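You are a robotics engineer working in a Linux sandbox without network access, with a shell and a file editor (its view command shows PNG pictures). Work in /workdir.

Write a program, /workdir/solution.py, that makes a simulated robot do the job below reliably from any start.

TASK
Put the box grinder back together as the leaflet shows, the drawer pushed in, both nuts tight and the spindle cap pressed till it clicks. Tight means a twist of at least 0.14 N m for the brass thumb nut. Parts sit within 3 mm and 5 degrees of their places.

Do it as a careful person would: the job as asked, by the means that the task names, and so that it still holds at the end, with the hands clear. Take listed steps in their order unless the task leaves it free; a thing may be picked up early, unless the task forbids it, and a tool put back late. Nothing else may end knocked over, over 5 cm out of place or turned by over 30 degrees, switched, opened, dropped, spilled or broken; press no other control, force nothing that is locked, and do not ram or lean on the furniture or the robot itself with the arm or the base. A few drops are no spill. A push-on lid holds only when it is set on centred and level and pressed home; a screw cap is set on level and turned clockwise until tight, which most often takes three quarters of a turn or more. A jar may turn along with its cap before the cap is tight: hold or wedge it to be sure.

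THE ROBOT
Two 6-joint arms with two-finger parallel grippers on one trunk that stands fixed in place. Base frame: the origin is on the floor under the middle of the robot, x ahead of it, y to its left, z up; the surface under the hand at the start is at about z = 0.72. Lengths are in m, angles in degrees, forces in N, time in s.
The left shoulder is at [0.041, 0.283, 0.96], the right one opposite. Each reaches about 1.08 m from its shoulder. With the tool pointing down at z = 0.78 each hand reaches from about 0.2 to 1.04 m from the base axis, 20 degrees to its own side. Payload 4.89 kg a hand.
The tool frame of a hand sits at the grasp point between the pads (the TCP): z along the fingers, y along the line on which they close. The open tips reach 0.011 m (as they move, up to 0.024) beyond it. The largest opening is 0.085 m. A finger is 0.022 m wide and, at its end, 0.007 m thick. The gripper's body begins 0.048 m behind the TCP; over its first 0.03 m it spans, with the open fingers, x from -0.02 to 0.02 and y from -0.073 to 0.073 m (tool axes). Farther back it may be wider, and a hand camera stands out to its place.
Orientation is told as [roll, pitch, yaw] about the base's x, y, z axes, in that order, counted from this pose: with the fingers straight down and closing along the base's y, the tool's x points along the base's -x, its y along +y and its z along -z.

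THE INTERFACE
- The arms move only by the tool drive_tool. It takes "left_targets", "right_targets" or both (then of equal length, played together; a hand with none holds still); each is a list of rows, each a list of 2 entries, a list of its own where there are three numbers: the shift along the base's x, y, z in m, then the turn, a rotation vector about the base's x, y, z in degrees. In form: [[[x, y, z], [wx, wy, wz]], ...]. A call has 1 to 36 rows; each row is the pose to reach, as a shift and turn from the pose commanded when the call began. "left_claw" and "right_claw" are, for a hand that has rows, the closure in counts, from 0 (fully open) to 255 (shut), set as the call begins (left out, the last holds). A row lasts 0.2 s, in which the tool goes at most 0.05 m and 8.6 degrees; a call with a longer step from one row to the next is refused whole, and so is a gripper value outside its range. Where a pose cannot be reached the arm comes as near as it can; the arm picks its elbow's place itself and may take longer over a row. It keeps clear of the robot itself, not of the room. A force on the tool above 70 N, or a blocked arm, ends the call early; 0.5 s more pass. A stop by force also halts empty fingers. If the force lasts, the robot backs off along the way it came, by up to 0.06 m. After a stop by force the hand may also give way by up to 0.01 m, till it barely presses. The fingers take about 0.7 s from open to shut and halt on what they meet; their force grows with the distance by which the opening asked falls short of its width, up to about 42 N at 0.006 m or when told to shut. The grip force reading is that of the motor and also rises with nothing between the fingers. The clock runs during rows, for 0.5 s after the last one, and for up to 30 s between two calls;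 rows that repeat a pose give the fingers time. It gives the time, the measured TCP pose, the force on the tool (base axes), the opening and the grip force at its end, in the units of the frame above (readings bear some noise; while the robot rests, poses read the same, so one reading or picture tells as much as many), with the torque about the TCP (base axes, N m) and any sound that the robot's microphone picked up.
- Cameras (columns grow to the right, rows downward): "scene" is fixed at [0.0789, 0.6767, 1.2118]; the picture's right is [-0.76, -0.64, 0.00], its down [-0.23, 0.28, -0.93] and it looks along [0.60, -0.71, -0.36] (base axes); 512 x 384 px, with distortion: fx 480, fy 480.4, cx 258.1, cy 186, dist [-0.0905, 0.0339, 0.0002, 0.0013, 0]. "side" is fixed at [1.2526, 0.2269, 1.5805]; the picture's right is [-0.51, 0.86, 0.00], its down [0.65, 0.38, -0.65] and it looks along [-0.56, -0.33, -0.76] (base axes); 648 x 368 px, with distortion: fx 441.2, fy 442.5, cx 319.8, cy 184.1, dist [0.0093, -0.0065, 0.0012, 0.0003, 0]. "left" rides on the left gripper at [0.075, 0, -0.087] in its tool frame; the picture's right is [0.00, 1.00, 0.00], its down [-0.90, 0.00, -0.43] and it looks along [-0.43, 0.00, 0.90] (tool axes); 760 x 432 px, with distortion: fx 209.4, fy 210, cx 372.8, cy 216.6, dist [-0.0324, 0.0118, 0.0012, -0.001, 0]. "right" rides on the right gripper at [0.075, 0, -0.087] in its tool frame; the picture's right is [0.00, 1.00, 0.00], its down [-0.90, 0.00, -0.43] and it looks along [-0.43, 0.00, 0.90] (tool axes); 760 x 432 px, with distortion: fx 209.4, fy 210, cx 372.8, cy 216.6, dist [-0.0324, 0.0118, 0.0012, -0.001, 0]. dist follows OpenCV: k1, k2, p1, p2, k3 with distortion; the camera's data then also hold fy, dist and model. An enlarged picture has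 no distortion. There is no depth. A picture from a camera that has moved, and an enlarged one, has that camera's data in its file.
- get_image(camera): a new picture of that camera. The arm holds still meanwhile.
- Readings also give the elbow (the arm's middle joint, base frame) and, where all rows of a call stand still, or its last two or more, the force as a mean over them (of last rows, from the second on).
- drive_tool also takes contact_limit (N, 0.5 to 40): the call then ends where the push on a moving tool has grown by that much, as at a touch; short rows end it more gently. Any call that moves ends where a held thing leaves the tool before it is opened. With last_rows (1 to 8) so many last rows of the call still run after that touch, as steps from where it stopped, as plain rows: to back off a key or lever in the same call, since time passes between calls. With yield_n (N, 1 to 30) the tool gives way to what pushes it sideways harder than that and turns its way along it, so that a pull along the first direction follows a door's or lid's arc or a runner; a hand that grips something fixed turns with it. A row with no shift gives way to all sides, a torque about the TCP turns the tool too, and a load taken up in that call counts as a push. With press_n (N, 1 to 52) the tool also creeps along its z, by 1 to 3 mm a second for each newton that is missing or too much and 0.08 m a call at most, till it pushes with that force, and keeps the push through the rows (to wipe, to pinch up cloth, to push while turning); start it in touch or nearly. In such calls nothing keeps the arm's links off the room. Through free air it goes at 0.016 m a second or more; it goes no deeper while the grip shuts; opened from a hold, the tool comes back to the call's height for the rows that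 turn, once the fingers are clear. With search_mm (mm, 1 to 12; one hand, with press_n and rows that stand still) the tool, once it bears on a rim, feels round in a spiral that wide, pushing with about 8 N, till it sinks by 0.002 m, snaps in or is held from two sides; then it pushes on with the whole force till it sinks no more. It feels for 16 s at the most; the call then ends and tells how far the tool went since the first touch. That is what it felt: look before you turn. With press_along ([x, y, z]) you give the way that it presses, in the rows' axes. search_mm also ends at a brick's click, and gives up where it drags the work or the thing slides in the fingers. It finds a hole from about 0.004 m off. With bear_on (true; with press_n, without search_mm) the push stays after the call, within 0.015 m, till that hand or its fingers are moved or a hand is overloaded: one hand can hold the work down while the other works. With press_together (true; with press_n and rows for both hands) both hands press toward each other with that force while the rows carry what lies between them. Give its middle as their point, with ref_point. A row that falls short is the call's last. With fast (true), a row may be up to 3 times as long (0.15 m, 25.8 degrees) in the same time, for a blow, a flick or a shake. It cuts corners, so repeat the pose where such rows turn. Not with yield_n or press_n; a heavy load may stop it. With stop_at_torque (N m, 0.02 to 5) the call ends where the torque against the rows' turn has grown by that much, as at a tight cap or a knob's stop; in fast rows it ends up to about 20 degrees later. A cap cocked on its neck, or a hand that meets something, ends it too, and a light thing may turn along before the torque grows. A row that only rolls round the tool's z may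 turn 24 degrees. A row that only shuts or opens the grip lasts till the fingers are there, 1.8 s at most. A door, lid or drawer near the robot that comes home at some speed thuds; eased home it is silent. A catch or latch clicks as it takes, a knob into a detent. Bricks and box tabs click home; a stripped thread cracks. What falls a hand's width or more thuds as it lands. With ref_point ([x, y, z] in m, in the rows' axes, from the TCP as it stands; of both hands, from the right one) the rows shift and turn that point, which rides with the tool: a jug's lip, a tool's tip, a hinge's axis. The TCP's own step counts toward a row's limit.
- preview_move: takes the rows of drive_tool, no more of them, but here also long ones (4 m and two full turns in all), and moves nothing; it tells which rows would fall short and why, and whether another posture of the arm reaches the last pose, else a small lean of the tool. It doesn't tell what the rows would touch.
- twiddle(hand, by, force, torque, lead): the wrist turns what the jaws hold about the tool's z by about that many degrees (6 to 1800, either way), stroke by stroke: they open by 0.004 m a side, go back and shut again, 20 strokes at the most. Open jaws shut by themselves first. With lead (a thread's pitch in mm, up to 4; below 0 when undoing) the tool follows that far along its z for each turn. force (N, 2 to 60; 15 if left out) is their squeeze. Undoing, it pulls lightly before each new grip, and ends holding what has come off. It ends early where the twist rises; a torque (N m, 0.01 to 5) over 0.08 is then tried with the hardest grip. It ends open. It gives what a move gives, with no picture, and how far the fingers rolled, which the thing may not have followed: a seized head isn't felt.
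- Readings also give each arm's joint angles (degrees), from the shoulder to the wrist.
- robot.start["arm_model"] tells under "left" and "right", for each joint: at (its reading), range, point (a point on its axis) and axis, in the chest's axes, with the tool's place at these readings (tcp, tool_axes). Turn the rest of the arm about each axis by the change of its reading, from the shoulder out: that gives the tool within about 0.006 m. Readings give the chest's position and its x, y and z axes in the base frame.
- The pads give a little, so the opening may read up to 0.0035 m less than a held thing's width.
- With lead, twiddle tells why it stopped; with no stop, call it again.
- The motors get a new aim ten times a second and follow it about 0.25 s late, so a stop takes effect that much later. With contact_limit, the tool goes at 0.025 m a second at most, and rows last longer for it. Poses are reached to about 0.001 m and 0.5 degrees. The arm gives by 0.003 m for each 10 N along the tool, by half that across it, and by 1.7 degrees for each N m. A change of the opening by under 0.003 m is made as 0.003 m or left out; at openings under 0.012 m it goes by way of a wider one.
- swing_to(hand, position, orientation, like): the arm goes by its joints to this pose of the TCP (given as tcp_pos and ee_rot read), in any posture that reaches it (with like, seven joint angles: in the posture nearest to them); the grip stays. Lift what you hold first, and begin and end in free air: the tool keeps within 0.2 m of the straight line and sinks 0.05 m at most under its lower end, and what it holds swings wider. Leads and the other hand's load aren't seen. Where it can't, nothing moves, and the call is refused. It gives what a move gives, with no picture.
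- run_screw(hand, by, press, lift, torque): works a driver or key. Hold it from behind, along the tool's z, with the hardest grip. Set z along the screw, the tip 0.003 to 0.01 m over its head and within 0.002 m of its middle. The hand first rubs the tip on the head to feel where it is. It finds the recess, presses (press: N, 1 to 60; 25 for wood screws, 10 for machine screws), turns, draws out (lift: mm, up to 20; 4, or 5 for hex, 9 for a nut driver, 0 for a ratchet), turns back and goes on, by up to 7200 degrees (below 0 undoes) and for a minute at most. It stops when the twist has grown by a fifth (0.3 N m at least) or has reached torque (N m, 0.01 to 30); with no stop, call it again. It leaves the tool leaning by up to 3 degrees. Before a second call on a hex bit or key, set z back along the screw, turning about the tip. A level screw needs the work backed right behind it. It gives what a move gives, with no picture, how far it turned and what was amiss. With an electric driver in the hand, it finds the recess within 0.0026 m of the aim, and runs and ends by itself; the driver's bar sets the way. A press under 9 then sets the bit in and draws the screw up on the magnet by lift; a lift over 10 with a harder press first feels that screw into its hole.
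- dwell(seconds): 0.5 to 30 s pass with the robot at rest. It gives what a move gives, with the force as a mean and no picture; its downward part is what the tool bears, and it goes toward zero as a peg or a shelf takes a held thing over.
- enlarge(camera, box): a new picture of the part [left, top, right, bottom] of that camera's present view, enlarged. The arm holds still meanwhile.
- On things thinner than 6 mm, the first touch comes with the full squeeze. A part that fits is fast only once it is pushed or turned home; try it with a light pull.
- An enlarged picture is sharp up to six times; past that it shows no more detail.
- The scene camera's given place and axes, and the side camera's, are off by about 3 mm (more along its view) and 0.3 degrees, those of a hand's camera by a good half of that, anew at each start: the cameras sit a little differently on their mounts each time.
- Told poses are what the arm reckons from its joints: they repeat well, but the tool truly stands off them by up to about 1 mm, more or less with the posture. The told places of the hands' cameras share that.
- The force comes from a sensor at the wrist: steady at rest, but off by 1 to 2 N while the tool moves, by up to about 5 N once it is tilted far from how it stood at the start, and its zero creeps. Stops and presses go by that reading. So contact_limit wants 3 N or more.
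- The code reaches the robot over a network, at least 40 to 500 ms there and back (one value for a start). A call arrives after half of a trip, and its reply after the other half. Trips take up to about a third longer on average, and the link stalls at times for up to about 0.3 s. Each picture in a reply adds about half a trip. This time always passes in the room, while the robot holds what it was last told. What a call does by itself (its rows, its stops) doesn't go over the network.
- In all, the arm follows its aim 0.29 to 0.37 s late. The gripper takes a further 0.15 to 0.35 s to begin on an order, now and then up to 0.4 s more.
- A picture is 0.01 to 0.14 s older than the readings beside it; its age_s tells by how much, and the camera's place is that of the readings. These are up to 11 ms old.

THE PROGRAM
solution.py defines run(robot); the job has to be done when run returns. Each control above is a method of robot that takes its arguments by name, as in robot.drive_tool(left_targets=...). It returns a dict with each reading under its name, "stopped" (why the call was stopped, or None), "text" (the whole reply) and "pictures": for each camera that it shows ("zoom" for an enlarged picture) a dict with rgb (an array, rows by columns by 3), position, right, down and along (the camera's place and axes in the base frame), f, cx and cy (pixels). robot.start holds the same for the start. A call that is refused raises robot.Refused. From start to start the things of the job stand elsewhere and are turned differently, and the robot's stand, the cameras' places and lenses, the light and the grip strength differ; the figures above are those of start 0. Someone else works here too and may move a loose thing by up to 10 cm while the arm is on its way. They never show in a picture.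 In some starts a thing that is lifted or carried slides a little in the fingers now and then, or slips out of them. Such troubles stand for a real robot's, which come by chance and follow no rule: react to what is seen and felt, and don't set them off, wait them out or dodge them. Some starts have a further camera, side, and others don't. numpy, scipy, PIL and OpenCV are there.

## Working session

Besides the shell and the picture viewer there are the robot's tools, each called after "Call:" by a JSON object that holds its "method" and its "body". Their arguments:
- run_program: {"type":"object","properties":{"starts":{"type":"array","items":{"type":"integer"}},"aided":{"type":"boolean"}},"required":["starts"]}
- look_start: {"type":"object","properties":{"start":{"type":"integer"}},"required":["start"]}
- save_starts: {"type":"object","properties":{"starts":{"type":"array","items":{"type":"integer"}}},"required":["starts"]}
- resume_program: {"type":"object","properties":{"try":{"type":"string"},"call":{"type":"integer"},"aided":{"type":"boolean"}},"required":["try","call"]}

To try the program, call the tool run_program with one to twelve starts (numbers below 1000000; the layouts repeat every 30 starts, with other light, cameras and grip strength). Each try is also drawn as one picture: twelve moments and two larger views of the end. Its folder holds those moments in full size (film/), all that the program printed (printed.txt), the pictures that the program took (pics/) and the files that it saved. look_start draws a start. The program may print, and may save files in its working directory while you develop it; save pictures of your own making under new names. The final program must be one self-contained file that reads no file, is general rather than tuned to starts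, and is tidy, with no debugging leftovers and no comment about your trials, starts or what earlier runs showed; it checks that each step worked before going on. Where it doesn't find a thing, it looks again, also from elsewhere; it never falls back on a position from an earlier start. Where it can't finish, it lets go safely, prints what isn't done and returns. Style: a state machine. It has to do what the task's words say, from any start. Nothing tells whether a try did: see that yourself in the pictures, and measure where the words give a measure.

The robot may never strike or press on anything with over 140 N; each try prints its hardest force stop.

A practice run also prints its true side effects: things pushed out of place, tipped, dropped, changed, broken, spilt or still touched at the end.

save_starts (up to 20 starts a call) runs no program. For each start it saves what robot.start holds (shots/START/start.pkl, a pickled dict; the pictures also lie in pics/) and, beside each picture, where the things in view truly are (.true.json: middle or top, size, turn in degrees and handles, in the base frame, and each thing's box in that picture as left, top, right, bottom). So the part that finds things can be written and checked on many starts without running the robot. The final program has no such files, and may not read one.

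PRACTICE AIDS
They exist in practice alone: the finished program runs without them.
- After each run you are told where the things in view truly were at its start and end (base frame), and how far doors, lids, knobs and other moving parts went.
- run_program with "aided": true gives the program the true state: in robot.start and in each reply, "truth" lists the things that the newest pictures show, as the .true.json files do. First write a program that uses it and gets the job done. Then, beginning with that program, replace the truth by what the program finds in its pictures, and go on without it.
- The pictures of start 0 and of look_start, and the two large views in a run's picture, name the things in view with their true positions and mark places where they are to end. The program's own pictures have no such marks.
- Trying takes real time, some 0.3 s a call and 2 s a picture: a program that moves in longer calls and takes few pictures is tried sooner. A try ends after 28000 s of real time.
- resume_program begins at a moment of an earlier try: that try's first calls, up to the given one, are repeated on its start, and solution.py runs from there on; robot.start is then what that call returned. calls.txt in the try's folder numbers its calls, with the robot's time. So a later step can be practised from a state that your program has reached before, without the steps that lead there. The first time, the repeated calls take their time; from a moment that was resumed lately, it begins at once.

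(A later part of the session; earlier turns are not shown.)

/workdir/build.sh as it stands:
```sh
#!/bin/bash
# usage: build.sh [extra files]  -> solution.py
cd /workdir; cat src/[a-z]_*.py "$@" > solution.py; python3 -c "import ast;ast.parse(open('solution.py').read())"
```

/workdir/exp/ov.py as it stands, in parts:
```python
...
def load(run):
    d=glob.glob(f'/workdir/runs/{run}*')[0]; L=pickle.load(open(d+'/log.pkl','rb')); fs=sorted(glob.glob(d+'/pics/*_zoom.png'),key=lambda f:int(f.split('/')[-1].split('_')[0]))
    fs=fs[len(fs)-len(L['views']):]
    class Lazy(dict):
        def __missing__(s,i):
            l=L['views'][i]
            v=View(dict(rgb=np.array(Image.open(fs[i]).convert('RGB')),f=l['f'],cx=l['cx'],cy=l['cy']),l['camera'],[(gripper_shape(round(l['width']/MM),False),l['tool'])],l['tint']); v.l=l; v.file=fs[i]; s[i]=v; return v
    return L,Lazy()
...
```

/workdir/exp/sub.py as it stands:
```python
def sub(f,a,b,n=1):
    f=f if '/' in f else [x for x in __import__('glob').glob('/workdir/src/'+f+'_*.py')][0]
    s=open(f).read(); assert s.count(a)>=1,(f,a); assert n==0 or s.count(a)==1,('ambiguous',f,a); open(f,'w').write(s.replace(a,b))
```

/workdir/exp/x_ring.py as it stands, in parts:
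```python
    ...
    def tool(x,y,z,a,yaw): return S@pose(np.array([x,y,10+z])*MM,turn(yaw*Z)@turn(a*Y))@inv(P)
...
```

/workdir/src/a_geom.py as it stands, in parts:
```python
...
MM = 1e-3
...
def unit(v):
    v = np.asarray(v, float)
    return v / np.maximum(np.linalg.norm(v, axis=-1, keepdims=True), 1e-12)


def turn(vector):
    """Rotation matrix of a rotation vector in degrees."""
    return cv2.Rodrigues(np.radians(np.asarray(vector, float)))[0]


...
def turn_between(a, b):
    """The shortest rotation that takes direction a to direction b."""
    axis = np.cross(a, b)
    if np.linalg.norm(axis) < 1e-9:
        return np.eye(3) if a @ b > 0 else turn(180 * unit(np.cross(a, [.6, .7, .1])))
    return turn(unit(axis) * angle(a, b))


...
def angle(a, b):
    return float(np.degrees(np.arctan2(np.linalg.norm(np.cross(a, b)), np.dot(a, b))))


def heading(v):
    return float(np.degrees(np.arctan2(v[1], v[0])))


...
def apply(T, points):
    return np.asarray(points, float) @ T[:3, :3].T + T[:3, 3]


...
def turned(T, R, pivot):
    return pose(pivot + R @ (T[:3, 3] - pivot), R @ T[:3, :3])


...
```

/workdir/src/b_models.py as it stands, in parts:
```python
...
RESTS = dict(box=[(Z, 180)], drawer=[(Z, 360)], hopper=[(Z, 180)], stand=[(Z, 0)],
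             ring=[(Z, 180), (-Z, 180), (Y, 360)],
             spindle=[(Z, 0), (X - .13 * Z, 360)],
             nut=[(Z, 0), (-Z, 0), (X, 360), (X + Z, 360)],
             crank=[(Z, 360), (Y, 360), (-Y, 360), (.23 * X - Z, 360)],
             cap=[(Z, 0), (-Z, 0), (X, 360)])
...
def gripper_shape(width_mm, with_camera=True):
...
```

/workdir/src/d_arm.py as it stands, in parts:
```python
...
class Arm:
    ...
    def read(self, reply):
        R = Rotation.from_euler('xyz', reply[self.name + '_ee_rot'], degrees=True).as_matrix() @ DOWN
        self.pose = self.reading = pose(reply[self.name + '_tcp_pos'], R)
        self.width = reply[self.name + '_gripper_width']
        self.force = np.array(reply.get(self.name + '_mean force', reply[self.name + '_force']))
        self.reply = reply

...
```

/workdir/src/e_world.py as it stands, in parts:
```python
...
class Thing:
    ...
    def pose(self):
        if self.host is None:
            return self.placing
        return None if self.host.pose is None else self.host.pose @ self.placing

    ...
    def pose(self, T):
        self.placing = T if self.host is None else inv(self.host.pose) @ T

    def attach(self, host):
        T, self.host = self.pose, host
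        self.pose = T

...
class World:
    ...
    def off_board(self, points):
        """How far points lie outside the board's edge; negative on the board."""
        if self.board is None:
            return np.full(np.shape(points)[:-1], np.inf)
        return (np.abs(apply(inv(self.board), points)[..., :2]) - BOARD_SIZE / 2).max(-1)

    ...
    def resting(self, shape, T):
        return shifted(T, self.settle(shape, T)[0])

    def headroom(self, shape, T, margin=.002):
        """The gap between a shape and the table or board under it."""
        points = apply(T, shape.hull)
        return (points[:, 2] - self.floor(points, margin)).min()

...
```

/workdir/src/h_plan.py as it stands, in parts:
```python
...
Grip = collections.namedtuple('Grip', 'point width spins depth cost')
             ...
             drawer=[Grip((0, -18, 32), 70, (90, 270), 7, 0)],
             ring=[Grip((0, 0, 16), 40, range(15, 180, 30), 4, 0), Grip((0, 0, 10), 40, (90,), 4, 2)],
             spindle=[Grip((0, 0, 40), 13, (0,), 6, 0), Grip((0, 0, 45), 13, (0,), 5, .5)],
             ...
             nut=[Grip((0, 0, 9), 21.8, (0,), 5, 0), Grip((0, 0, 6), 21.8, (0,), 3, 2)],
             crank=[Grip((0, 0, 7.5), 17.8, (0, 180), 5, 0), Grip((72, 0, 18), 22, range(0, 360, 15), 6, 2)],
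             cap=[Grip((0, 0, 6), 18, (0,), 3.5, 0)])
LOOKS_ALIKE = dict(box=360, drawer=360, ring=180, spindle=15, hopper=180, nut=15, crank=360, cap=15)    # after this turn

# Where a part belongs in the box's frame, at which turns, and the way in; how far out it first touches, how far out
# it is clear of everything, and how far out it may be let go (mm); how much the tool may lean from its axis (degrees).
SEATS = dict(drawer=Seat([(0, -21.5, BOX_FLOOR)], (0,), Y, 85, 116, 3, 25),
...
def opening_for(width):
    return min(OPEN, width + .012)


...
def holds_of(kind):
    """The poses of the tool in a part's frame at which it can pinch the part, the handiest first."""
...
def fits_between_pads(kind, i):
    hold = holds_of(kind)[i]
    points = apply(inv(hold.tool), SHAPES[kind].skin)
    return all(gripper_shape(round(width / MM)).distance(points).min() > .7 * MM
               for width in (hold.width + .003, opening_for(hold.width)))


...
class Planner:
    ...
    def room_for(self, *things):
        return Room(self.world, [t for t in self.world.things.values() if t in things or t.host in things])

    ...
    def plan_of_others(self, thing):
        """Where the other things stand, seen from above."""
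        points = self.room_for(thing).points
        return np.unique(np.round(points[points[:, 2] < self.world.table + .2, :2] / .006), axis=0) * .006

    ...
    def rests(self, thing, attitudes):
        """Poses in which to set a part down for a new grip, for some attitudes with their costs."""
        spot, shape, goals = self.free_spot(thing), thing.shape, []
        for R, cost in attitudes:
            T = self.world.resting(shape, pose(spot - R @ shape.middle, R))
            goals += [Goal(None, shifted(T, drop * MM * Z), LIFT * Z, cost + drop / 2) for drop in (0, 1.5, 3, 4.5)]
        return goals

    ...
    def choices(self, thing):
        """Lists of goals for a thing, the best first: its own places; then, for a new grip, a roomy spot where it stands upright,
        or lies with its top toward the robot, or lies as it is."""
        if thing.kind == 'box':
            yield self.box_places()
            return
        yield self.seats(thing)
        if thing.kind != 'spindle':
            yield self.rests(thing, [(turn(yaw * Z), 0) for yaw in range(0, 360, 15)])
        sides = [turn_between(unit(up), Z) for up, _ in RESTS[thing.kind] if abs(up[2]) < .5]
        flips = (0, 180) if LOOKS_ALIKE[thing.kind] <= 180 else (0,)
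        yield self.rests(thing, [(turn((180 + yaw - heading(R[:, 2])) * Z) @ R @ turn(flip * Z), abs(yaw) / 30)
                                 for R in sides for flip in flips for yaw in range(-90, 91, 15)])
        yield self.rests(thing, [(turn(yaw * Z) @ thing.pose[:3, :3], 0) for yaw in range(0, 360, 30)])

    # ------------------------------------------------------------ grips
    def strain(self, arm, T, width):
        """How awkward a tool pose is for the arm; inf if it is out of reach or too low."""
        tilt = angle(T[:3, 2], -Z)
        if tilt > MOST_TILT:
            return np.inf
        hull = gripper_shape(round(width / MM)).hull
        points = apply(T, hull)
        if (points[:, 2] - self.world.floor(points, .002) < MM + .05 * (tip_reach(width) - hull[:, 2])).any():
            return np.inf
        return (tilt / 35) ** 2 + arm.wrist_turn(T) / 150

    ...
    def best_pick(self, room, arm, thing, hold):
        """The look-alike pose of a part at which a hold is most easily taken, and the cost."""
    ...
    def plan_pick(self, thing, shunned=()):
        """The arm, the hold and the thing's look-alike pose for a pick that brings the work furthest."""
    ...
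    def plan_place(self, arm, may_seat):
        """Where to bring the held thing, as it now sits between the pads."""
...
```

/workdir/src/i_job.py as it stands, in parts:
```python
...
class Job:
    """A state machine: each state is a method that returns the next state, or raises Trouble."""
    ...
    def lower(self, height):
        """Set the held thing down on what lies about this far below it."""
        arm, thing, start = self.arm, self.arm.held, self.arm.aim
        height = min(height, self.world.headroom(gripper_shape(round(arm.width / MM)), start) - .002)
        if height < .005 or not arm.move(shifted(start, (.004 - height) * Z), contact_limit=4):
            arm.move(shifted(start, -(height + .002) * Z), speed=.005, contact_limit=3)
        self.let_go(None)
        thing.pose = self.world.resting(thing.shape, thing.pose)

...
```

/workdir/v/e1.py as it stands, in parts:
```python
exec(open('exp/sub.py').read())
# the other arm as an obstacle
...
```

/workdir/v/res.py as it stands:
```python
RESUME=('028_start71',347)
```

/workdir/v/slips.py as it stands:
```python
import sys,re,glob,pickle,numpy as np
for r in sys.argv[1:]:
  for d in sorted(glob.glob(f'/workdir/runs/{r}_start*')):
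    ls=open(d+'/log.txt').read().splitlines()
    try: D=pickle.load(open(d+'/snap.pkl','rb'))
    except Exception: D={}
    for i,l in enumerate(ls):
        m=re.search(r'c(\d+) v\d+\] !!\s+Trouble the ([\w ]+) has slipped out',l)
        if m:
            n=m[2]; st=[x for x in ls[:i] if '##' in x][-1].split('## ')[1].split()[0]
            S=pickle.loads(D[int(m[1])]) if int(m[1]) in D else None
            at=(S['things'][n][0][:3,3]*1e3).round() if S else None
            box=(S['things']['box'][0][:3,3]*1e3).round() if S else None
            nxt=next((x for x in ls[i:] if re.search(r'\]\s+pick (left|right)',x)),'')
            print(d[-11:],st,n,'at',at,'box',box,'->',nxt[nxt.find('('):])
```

```bash
cd /workdir && python3 - <<'E'
exec(open('exp/sub.py').read())
sub('h','''        or lies with its top toward the robot, or lies as it is."""''','''        or lies with its top toward the robot, or leans so far that it settles on its side, or lies as it is."""''')
sub('h',"""        yield self.rests(thing, [(turn(yaw * Z) @ thing.pose[:3, :3], 0) for yaw in range(0, 360, 30)])
""","""        halfway = [turn_between(unit(thing.pose[2, :3] + .9 * R[2]), Z) for R in sides if thing.pose[2, 2] < -.5]
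        for attitudes in (halfway, [thing.pose[:3, :3]]):
            yield self.rests(thing, [(turn(yaw * Z) @ R, 0) for R in attitudes for yaw in range(0, 360, 30)])
""")
sub('h',"""Grip((72, 0, 18), 22, range(0, 360, 15), 6, 2)],""","""Grip((72, 0, 18), 22, range(0, 360, 15), 6, 2),
                    Grip((72, 0, 10), 22, (0, 180), 5, 3)],""")
sub('h',"""        hull = gripper_shape(round(width / MM)).hull
        points = apply(T, hull)
""","""        hull = np.vstack([gripper_shape(round(w / MM)).hull for w in (width, opening_for(width))])
        points = apply(T, hull)
""")
sub('i',"""        height = min(height, self.world.headroom(gripper_shape(round(arm.width / MM)), start) - .002)
""","""        for width in (arm.width, opening_for(arm.width)):
            height = min(height, self.world.headroom(gripper_shape(round(width / MM)), start) - .002)
""")
E
cat > exp/pl2.py <<'E'
# planner test: every way of lying, at random places
import sys,time; args=sys.argv[1:]; exec(open('/workdir/exp/ov.py').read().split("if __name__")[0])
class R: pass
run,call=args[0].split(':'); rng=np.random.default_rng(int(args[2]) if len(args)>2 else 0)
D=pickle.load(open(f'/workdir/runs/{run}/snap.pkl','rb')); r=R(); r.start=D['start']
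for name in args[1].split(','):
  S0=next(S for S in (pickle.loads(D[k]) for k in sorted(k for k in D if k!='start')) if S['state']=='pick' and S['job'][1]==name)
  for up,per in RESTS[name.split()[-1]][(int(call)):]:
    for rep in range(3):
        job=Job(r); W=job.world; P=job.planner; by={**W.things,None:None}
        for n,(p,h,f,d) in S0['things'].items(): W[n].placing,W[n].host,W[n].done=p,by[h],d
        W.table,W.board,W.clutter=S0['world']; t=W[name]; others=P.plan_of_others(t)
        while True:
            spot=apply(W.board,[rng.uniform(-.3,.15),rng.uniform(-.36,.3),0])
            if cKDTree(others).query(spot[:2])[0]>t.shape.radius+.02 and abs(W.off_board(spot))>t.shape.radius: break
        Rm=turn(rng.uniform(0,360)*Z)@turn_between(unit(up),Z); t.pose=W.resting(t.shape,pose(spot-Rm@t.shape.middle,Rm)); out=[]; t0=time.time()
        for k in range(5):
            try:
                arm,i,T=P.plan_pick(t); h=holds_of(t.kind)[i]; t.pose=T; arm.pose=T@h.tool; arm.width=h.width; tp=angle(arm.pose[:3,2],-Z)
                t.attach(arm); arm.held=t; g=P.plan_place(arm,True)
            except Trouble as e: out.append(f'!!{e}'); break
            arm.pose=g.pose()@h.tool; t.attach(g.host); arm.held=None
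            out.append(f'{arm.name[0]}{tp:.0f}>{angle(arm.pose[:3,2],-Z):.0f} '+('SEAT' if g.host else f't{angle(t.pose[:3,2],Z):.0f} drop{W.headroom(t.shape,t.pose)*1e3:.0f}'))
            if g.host: break
            u=t.pose[2,:3]; near=max((unit(v) for v,_ in RESTS[t.kind]),key=lambda v:v@u+.15*v[2])
            if LOOKS_ALIKE[t.kind]>90: t.pose=turned(t.pose,turn_between(t.pose[:3,:3]@near,Z),t.middle) if near@u>.5 and (near@u<.99) else t.pose
            t.pose=W.resting(t.shape,t.pose)
        print(name,np.round(up,1),(spot[:2]*1e3).round(),f'{time.time()-t0:.0f}s',' | '.join(out),flush=True)
E
timeout 570 python3 exp/pl2.py 031_start90:1 crank
```

```text
crank [0. 1. 0.] [ 435. -318.] 7s r0>0 t90 drop0 | l45>45 t0 drop0 | l0>0 SEAT
crank [0. 1. 0.] [418. 237.] 3s l60>30 t0 drop0 | r0>0 SEAT
crank [0. 1. 0.] [805.  29.] 3s l33>60 t0 drop0 | l0>0 SEAT
crank [-0. -1. -0.] [472. 114.] 3s l45>45 t0 drop0 | l0>0 SEAT
crank [-0. -1. -0.] [725. 101.] 2s l33>60 t0 drop0 | r0>0 SEAT
crank [-0. -1. -0.] [817. 288.] 2s l45>45 t0 drop0 | r0>0 SEAT
crank [ 0.2  0.  -1. ] [454. 221.] 28s l37>22 t136 drop0 | r33>60 t0 drop-0 | l0>0 SEAT
crank [ 0.2  0.  -1. ] [ 443. -107.] 30s r20>30 t136 drop0 | l45>45 t0 drop0 | l0>0 SEAT
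crank [ 0.2  0.  -1. ] [619. 197.] 29s l37>22 t136 drop0 | l45>45 t0 drop0 | l0>0 SEAT
```

```bash
cd /workdir && (timeout 570 python3 exp/pl2.py 031_start113:1 ring,spindle > v/a.txt & timeout 570 python3 exp/pl2.py 031_start113:1 "second nut,cap" > v/b.txt; wait; cat v/a.txt v/b.txt); grep -n "## " runs/031_start90/log.txt | grep -A4 "recover crank" | head; nproc
```

```text
ring [-0. -0. -1.] [ 751. -252.] 8s r15>33 t138 drop4 | l61>30 t0 drop0 | r0>0 SEAT
ring [-0. -0. -1.] [473. 107.] 6s l15>33 t138 drop5 | l61>30 t0 drop-0 | r0>0 SEAT
ring [-0. -0. -1.] [ 792. -315.] 6s r15>33 t138 drop4 | r61>30 t0 drop-0 | l0>0 SEAT
ring [0. 1. 0.] [ 708. -233.] 9s r33>33 t90 drop0 | l61>30 t0 drop0 | r0>0 SEAT
ring [0. 1. 0.] [ 477. -348.] 3s r61>30 t0 drop0 | l0>0 SEAT
ring [0. 1. 0.] [ 865. -281.] 3s r61>30 t0 drop0 | l0>0 SEAT
spindle [ 1.   0.  -0.1] [503. 120.] 6s l37>60 SEAT
spindle [ 1.   0.  -0.1] [ 491. -208.] 5s r60>37 SEAT
spindle [ 1.   0.  -0.1] [668.  95.] 6s l37>60 SEAT
second nut [-0. -0. -1.] [ 751. -252.] 10s r45>45 t90 drop3 | l45>45 t0 drop3 | l0>0 SEAT
second nut [-0. -0. -1.] [473. 107.] 10s l60>30 t90 drop0 | l45>45 t0 drop3 | l0>0 SEAT
second nut [-0. -0. -1.] [738.  51.] 11s l30>60 t90 drop-0 | r45>45 t0 drop3 | l0>0 SEAT
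second nut [1. 0. 0.] [886. 108.] 3s l45>45 t0 drop3 | l0>0 SEAT
second nut [1. 0. 0.] [ 792. -315.] 4s r45>45 t0 drop3 | l0>0 SEAT
second nut [1. 0. 0.] [ 708. -233.] 4s r45>45 t0 drop3 | l0>0 SEAT
second nut [1. 0. 1.] [ 477. -348.] 1s r45>0 SEAT
second nut [1. 0. 1.] [ 639. -341.] 1s r45>0 SEAT
second nut [1. 0. 1.] [ 701. -226.] 0s r45>0 SEAT
cap [-0. -0. -1.] [866. 186.] 6s l45>45 t90 drop1 | r60>30 t0 drop4 | l0>0 SEAT
cap [-0. -0. -1.] [ 722. -218.] 6s r45>45 t90 drop1 | r60>30 t0 drop4 | l0>0 SEAT
cap [-0. -0. -1.] [ 865. -281.] 5s r45>45 t90 drop1 | r60>30 t0 drop4 | l0>0 SEAT
cap [1. 0. 0.] [503. 120.] 5s l0>0 t90 drop0 | r60>30 t0 drop4 | l0>0 SEAT
cap [1. 0. 0.] [573. 149.] 3s l60>30 t0 drop4 | l0>0 SEAT
cap [1. 0. 0.] [668.  95.] 5s r0>0 t90 drop0 | r60>30 t0 drop4 | l0>0 SEAT
229:[601s c316 v97] ## recover crank
230:[603s c317 v97] ## choose crank
239:[626s c335 v107] ## pick crank
242:[653s c341 v108] ## carry crank
245:[659s c343 v109] ## set_down crank
2
```

```bash
cd /workdir && python3 - <<'E'
exec(open('exp/sub.py').read())
sub('h','''or leans so far that it settles on its side, or lies as it is."""''','''or leans so far that it topples the right way, or lies as it is."""''')
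sub('h',"""        halfway = [turn_between(unit(thing.pose[2, :3] + .9 * R[2]), Z) for R in sides if thing.pose[2, 2] < -.5]
        for attitudes in (halfway, [thing.pose[:3, :3]]):
""","""        leaning = [turn_between(unit(up), Z) for up in TOPPLES.get(thing.kind, ()) if thing.pose[2, 2] < -.5]
        for attitudes in (leaning, [thing.pose[:3, :3]]):
""")
sub('h',"""
# Where a part belongs in the box's frame""","""
# For parts that can't be laid on their side once they lie upside down: the directions that point up
# when they lean far enough to topple into a better way of lying.
TOPPLES = dict(crank=[(.17, y, -.72) for y in (-.67, .67)], ring=[(.84, y, .49) for y in (-.22, .22)])

# Where a part belongs in the box's frame""")
E
timeout 570 python3 exp/pl2.py 031_start113:1 ring | head -3; grep -n "##" runs/031_start90/log.txt | grep -E "crank" | sed -n 1,14p
```

```text
ring [-0. -0. -1.] [ 751. -252.] 10s r0>0 t180 drop0 | l0>0 t180 drop0 | l0>0 t180 drop0 | l0>0 t180 drop0 | l0>0 t180 drop0
ring [-0. -0. -1.] [473. 107.] 10s l0>0 t180 drop0 | l0>0 t180 drop0 | l0>0 t180 drop0 | l0>0 t180 drop0 | l0>0 t180 drop0
ring [-0. -0. -1.] [ 792. -315.] 10s r0>0 t180 drop0 | r0>0 t180 drop0 | r0>0 t180 drop0 | r0>0 t180 drop0 | r0>0 t180 drop0
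221:[582s c308 v95] ## pick crank
224:[596s c314 v96] ## carry crank
229:[601s c316 v97] ## recover crank
230:[603s c317 v97] ## choose crank
239:[626s c335 v107] ## pick crank
242:[653s c341 v108] ## carry crank
245:[659s c343 v109] ## set_down crank
248:[667s c348 v110] ## choose crank
253:[684s c359 v116] ## pick crank
256:[717s c366 v117] ## carry crank
259:[719s c368 v118] ## set_down crank
261:[727s c373 v119] ## choose crank
266:[743s c384 v125] ## pick crank
269:[777s c391 v126] ## carry crankTraceback (most recent call last):
  File "/workdir/exp/pl2.py", line 28, in <module>
    print(name,np.round(up,1),(spot[:2]*1e3).round(),f'{time.time()-t0:.0f}s',' | '.join(out),flush=True)
    ~~~~~^^^^^^^^^^^^^^^^^^^^^^^^^^^^^^^^^^^^^^^^^^^^^^^^^^^^^^^^^^^^^^^^^^^^^^^^^^^^^^^^^^^^^^^^^^^^^^^^
BrokenPipeError: [Errno 32] Broken pipe
Exception ignored on flushing sys.stdout:
BrokenPipeError: [Errno 32] Broken pipe
```

```bash
cd /workdir && python3 - <<'E'
exec(open('exp/sub.py').read())
sub('h',"Grip((0, 0, 10), 40, (90,), 4, 2)]","Grip((0, 0, 10), 40, (90,), 4, 2), Grip((0, 0, 6), 40, (15, 165), 4, 3)]")
E
timeout 570 python3 exp/pl2.py 031_start113:1 ring
```

```text
ring [-0. -0. -1.] [ 751. -252.] 33s r0>0 t180 drop0 | l0>0 t180 drop0 | l0>0 t180 drop0 | l0>0 t180 drop0 | l0>0 t180 drop0
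ring [-0. -0. -1.] [473. 107.] 33s l0>0 t180 drop0 | l0>0 t180 drop0 | l0>0 t180 drop0 | l0>0 t180 drop0 | l0>0 t180 drop0
ring [-0. -0. -1.] [ 792. -315.] 31s r0>0 t180 drop0 | r0>0 t180 drop0 | r0>0 t180 drop0 | r0>0 t180 drop0 | r0>0 t180 drop0
ring [0. 1. 0.] [ 708. -233.] 10s r33>33 t90 drop0 | l61>30 t0 drop0 | r0>0 SEAT
ring [0. 1. 0.] [ 477. -348.] 3s r61>30 t0 drop0 | l0>0 SEAT
ring [0. 1. 0.] [ 865. -281.] 3s r61>30 t0 drop0 | l0>0 SEAT
```

```bash
cd /workdir && cat > v/t5.py <<'E'
import sys; exec(open('/workdir/exp/ov.py').read().split("if __name__")[0])
class R: pass
D=pickle.load(open('/workdir/runs/031_start113/snap.pkl','rb')); r=R(); r.start=D['start']
S0=next(S for S in (pickle.loads(D[k]) for k in sorted(k for k in D if k!='start')) if S['state']=='pick' and S['job'][1]=='ring')
job=Job(r); W=job.world; P=job.planner; by={**W.things,None:None}
for n,(p,h,f,d) in S0['things'].items(): W[n].placing,W[n].host,W[n].done=p,by[h],d
W.table,W.board,W.clutter=S0['world']; t=W['ring']; room=P.room_for(t)
for yaw in (0,45,90,135):
    Rm=turn(yaw*Z)@turn(180*X); t.pose=W.resting(t.shape,pose(np.array([.473,.107,.72]),Rm)); ok=[]
    for i,h in enumerate(holds_of('ring')):
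        lean=angle(h.tool[:3,2],-Z)
        if 110<lean<140 and fits_between_pads('ring',i):
            c=[P.best_pick(room,a,t,h)[0] for a in job.arms]
            if min(c)<np.inf: ok.append((round(lean),round(heading(h.tool[:3,1])),h.cost.round(1)))
    print(yaw,sorted(set(ok))[:8])
print([(i,(h.tool[:3,3]*1e3).round(0),fits_between_pads('ring',i)) for i,h in enumerate(holds_of('ring')) if abs(angle(h.tool[:3,2],-Z)-120)<1 and abs(heading(h.tool[:3,1])-105)<1][:40:3])
E
python3 v/t5.py
```

```text
0 [(120, -105, np.float64(6.2)), (120, -105, np.float64(7.0)), (120, -105, np.float64(7.2)), (120, -105, np.float64(7.8)), (120, -105, np.float64(8.0)), (120, -105, np.float64(8.8)), (120, 105, np.float64(6.2)), (120, 105, np.float64(7.0))]
45 [(120, -105, np.float64(6.2)), (120, -105, np.float64(7.0)), (120, -105, np.float64(7.2)), (120, -105, np.float64(7.8)), (120, -105, np.float64(8.0)), (120, -105, np.float64(8.8)), (120, 105, np.float64(6.2)), (120, 105, np.float64(7.0))]
90 [(120, -105, np.float64(6.2)), (120, -105, np.float64(7.0)), (120, -105, np.float64(7.2)), (120, -105, np.float64(7.8)), (120, -105, np.float64(8.0)), (120, -105, np.float64(8.8)), (120, 105, np.float64(6.2)), (120, 105, np.float64(7.0))]
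135 [(120, -105, np.float64(6.2)), (120, -105, np.float64(7.0)), (120, -105, np.float64(7.2)), (120, -105, np.float64(7.8)), (120, -105, np.float64(8.0)), (120, -105, np.float64(8.8)), (120, 105, np.float64(6.2)), (120, 105, np.float64(7.0))]
[(310, array([-16.,  -4.,   7.]), True), (536, array([17.,  5.,  6.]), True), (599, array([18.,  5., 10.]), True), (801, array([18.,  5.,  5.]), True), (878, array([19.,  5.,  9.]), True), (1170, array([-20.,  -5.,   9.]), True), (1325, array([-16.,  -4.,  -3.]), True), (1556, array([17.,  5., -4.]), True), (1603, array([18.,  5.,  0.]), True), (1720, array([18.,  5., -5.]), True), (1756, array([19.,  5., -1.]), True), (1858, array([-20.,  -5.,  -1.]), True)]
```

```bash
cd /workdir && python3 - <<'E'
exec(open('exp/sub.py').read())
sub('h',"ring=[(.84, y, .49) for y in (-.22, .22)]","ring=[(.93, y, .26) for y in (-.25, .25)]")
sub('b',"ring=[(Z, 180), (-Z, 180), (Y, 360)],","ring=[(Z, 180), (-Z, 180), (Y, 360), (1.2 * Y + X, 360), (1.2 * Y - X, 360)],")
E
timeout 570 python3 exp/pl2.py 031_start113:1 ring
```

```text
ring [-0. -0. -1.] [ 751. -252.] 12s l45>55 t90 drop5 | l45>45 t0 drop0 | r0>0 SEAT
ring [-0. -0. -1.] [473. 107.] 13s r45>55 t90 drop4 | l45>45 t0 drop-0 | l0>0 SEAT
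ring [-0. -0. -1.] [ 792. -315.] 9s r45>55 t90 drop5 | l45>45 t0 drop-0 | l0>0 SEAT
ring [0. 1. 0.] [ 708. -233.] 10s r33>33 t90 drop0 | l61>30 t0 drop0 | r0>0 SEAT
ring [0. 1. 0.] [ 477. -348.] 3s r61>30 t0 drop0 | l0>0 SEAT
ring [0. 1. 0.] [ 865. -281.] 3s r61>30 t0 drop0 | l0>0 SEAT
ring [1.  1.2 0. ] [503. 120.] 3s l45>45 t0 drop0 | l0>0 SEAT
ring [1.  1.2 0. ] [573. 149.] 3s l60>30 t0 drop0 | l0>0 SEAT
ring [1.  1.2 0. ] [668.  95.] 7s r16>16 t90 drop0 | l45>45 t0 drop0 | l0>0 SEAT
ring [-1.   1.2  0. ] [ 488. -163.] 3s r45>45 t0 drop0 | r0>0 SEAT
ring [-1.   1.2  0. ] [506. -47.] 3s r60>30 t0 drop0 | r0>0 SEAT
ring [-1.   1.2  0. ] [ 767. -299.] 2s r30>60 t0 drop0 | l0>0 SEAT
```

```bash
cd /workdir && python3 - <<'E'
exec(open('exp/sub.py').read())
sub('h',", ring=[(.93, y, .26) for y in (-.25, .25)]","")
sub('h',", Grip((0, 0, 6), 40, (15, 165), 4, 3)]","]")
sub('h',"""# For parts that can't be laid on their side once they lie upside down: the directions that point up
# when they lean far enough to topple into a better way of lying.""","""# For a part that can't be laid on its side once it lies upside down: its directions that point up
# when it leans far enough to topple there.""")
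E
timeout 570 python3 exp/pl2.py 031_start113:1 ring > v/a.txt; head -3 v/a.txt
echo "RESUME=('031_start90',317)" > v/res.py; ./build.sh exp/dev.py exp/t_job.py v/res.py
```

```text
ring [-0. -0. -1.] [ 751. -252.] 12s r0>0 t180 drop0 | l0>0 t180 drop0 | l0>0 t180 drop0 | l0>0 t180 drop0 | l0>0 t180 drop0
ring [-0. -0. -1.] [473. 107.] 12s l0>0 t180 drop0 | l0>0 t180 drop0 | l0>0 t180 drop0 | l0>0 t180 drop0 | l0>0 t180 drop0
ring [-0. -0. -1.] [ 792. -315.] 11s r0>0 t180 drop0 | r0>0 t180 drop0 | r0>0 t180 drop0 | r0>0 t180 drop0 | r0>0 t180 drop0
```

Call:
{"method": "resume_program", "body": {"try": "031_start90", "call": 317, "aided": true}}

```text
start 90: the program ran to its end; ended at 897 s after 170 calls; force stops 0; side effects: none; picture: runs/032_start90/film.png
truly, at the start (base frame, m): grinder box middle [0.677, -0.042, 0.775], turned -23.0 degrees; grounds drawer middle [0.554, -0.185, 0.749], turned -88.0 degrees; burr ring middle [0.555, 0.205, 0.735], turned -66.0 degrees; burr spindle middle [0.878, -0.105, 0.764], turned 62.0 degrees; grinder hopper middle [0.775, 0.275, 0.751], turned 0.0 degrees; grinder crank middle [0.873, -0.304, 0.732], turned 73.0 degrees; brass thumb nut middle [0.672, -0.263, 0.736], turned -78.0 degrees; brass thumb nut middle [0.677, -0.199, 0.736], turned 132.0 degrees; spindle cap middle [0.784, -0.273, 0.737], turned 165.0 degrees; blue shorts middle [0.826, 0.484, 0.752], its own corners (two of the hem, then the upper outer ends) [[0.813, 0.437, 0.721], [0.939, 0.449, 0.721], [0.944, 0.558, 0.726], [0.813, 0.583, 0.723]], the middle of its top edge [0.903, 0.508, 0.721], 18% lying open; sandwich press switch middle [0.62, -0.709, 0.928], turned to -7.0 degrees (shut -7.0, open 7.0); grey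 work board middle [0.715, 0.03, 0.73], turned -90.0 degrees
truly, at the end (base frame, m): grinder box middle [0.662, -0.044, 0.775], turned -38.0 degrees; grounds drawer middle [0.647, -0.061, 0.761], turned -38.0 degrees; burr ring middle [0.661, -0.044, 0.807], turned -39.0 degrees; burr spindle middle [0.662, -0.044, 0.832], turned 52.0 degrees; grinder hopper middle [0.661, -0.044, 0.829], turned 6.0 degrees; grinder crank middle [0.691, -0.068, 0.865], turned -38.0 degrees; brass thumb nut middle [0.594, -0.052, 0.818], turned -74.0 degrees; brass thumb nut middle [0.729, -0.036, 0.818], turned 141.0 degrees; spindle cap middle [0.662, -0.044, 0.874], turned 174.0 degrees; sandwich press switch middle [0.62, -0.709, 0.928], turned to -7.0 degrees (shut -7.0, open 7.0)
truly, parts that move: sandwich press switch turns from -7 (shut) to 7 (open) degrees: -7 at the start, -7 to -7 on the way, -7 at the end; sandwich press plate turns from 0 (shut) to 100 (open) degrees: -0 at the start, -0 to -0 on the way, -0 at the end; kitchen scale tare button slides from 0 (shut) to 2 (open) mm: -0 at the start, -0 to -0 on the way, -0 at the end
the grinder is together
```

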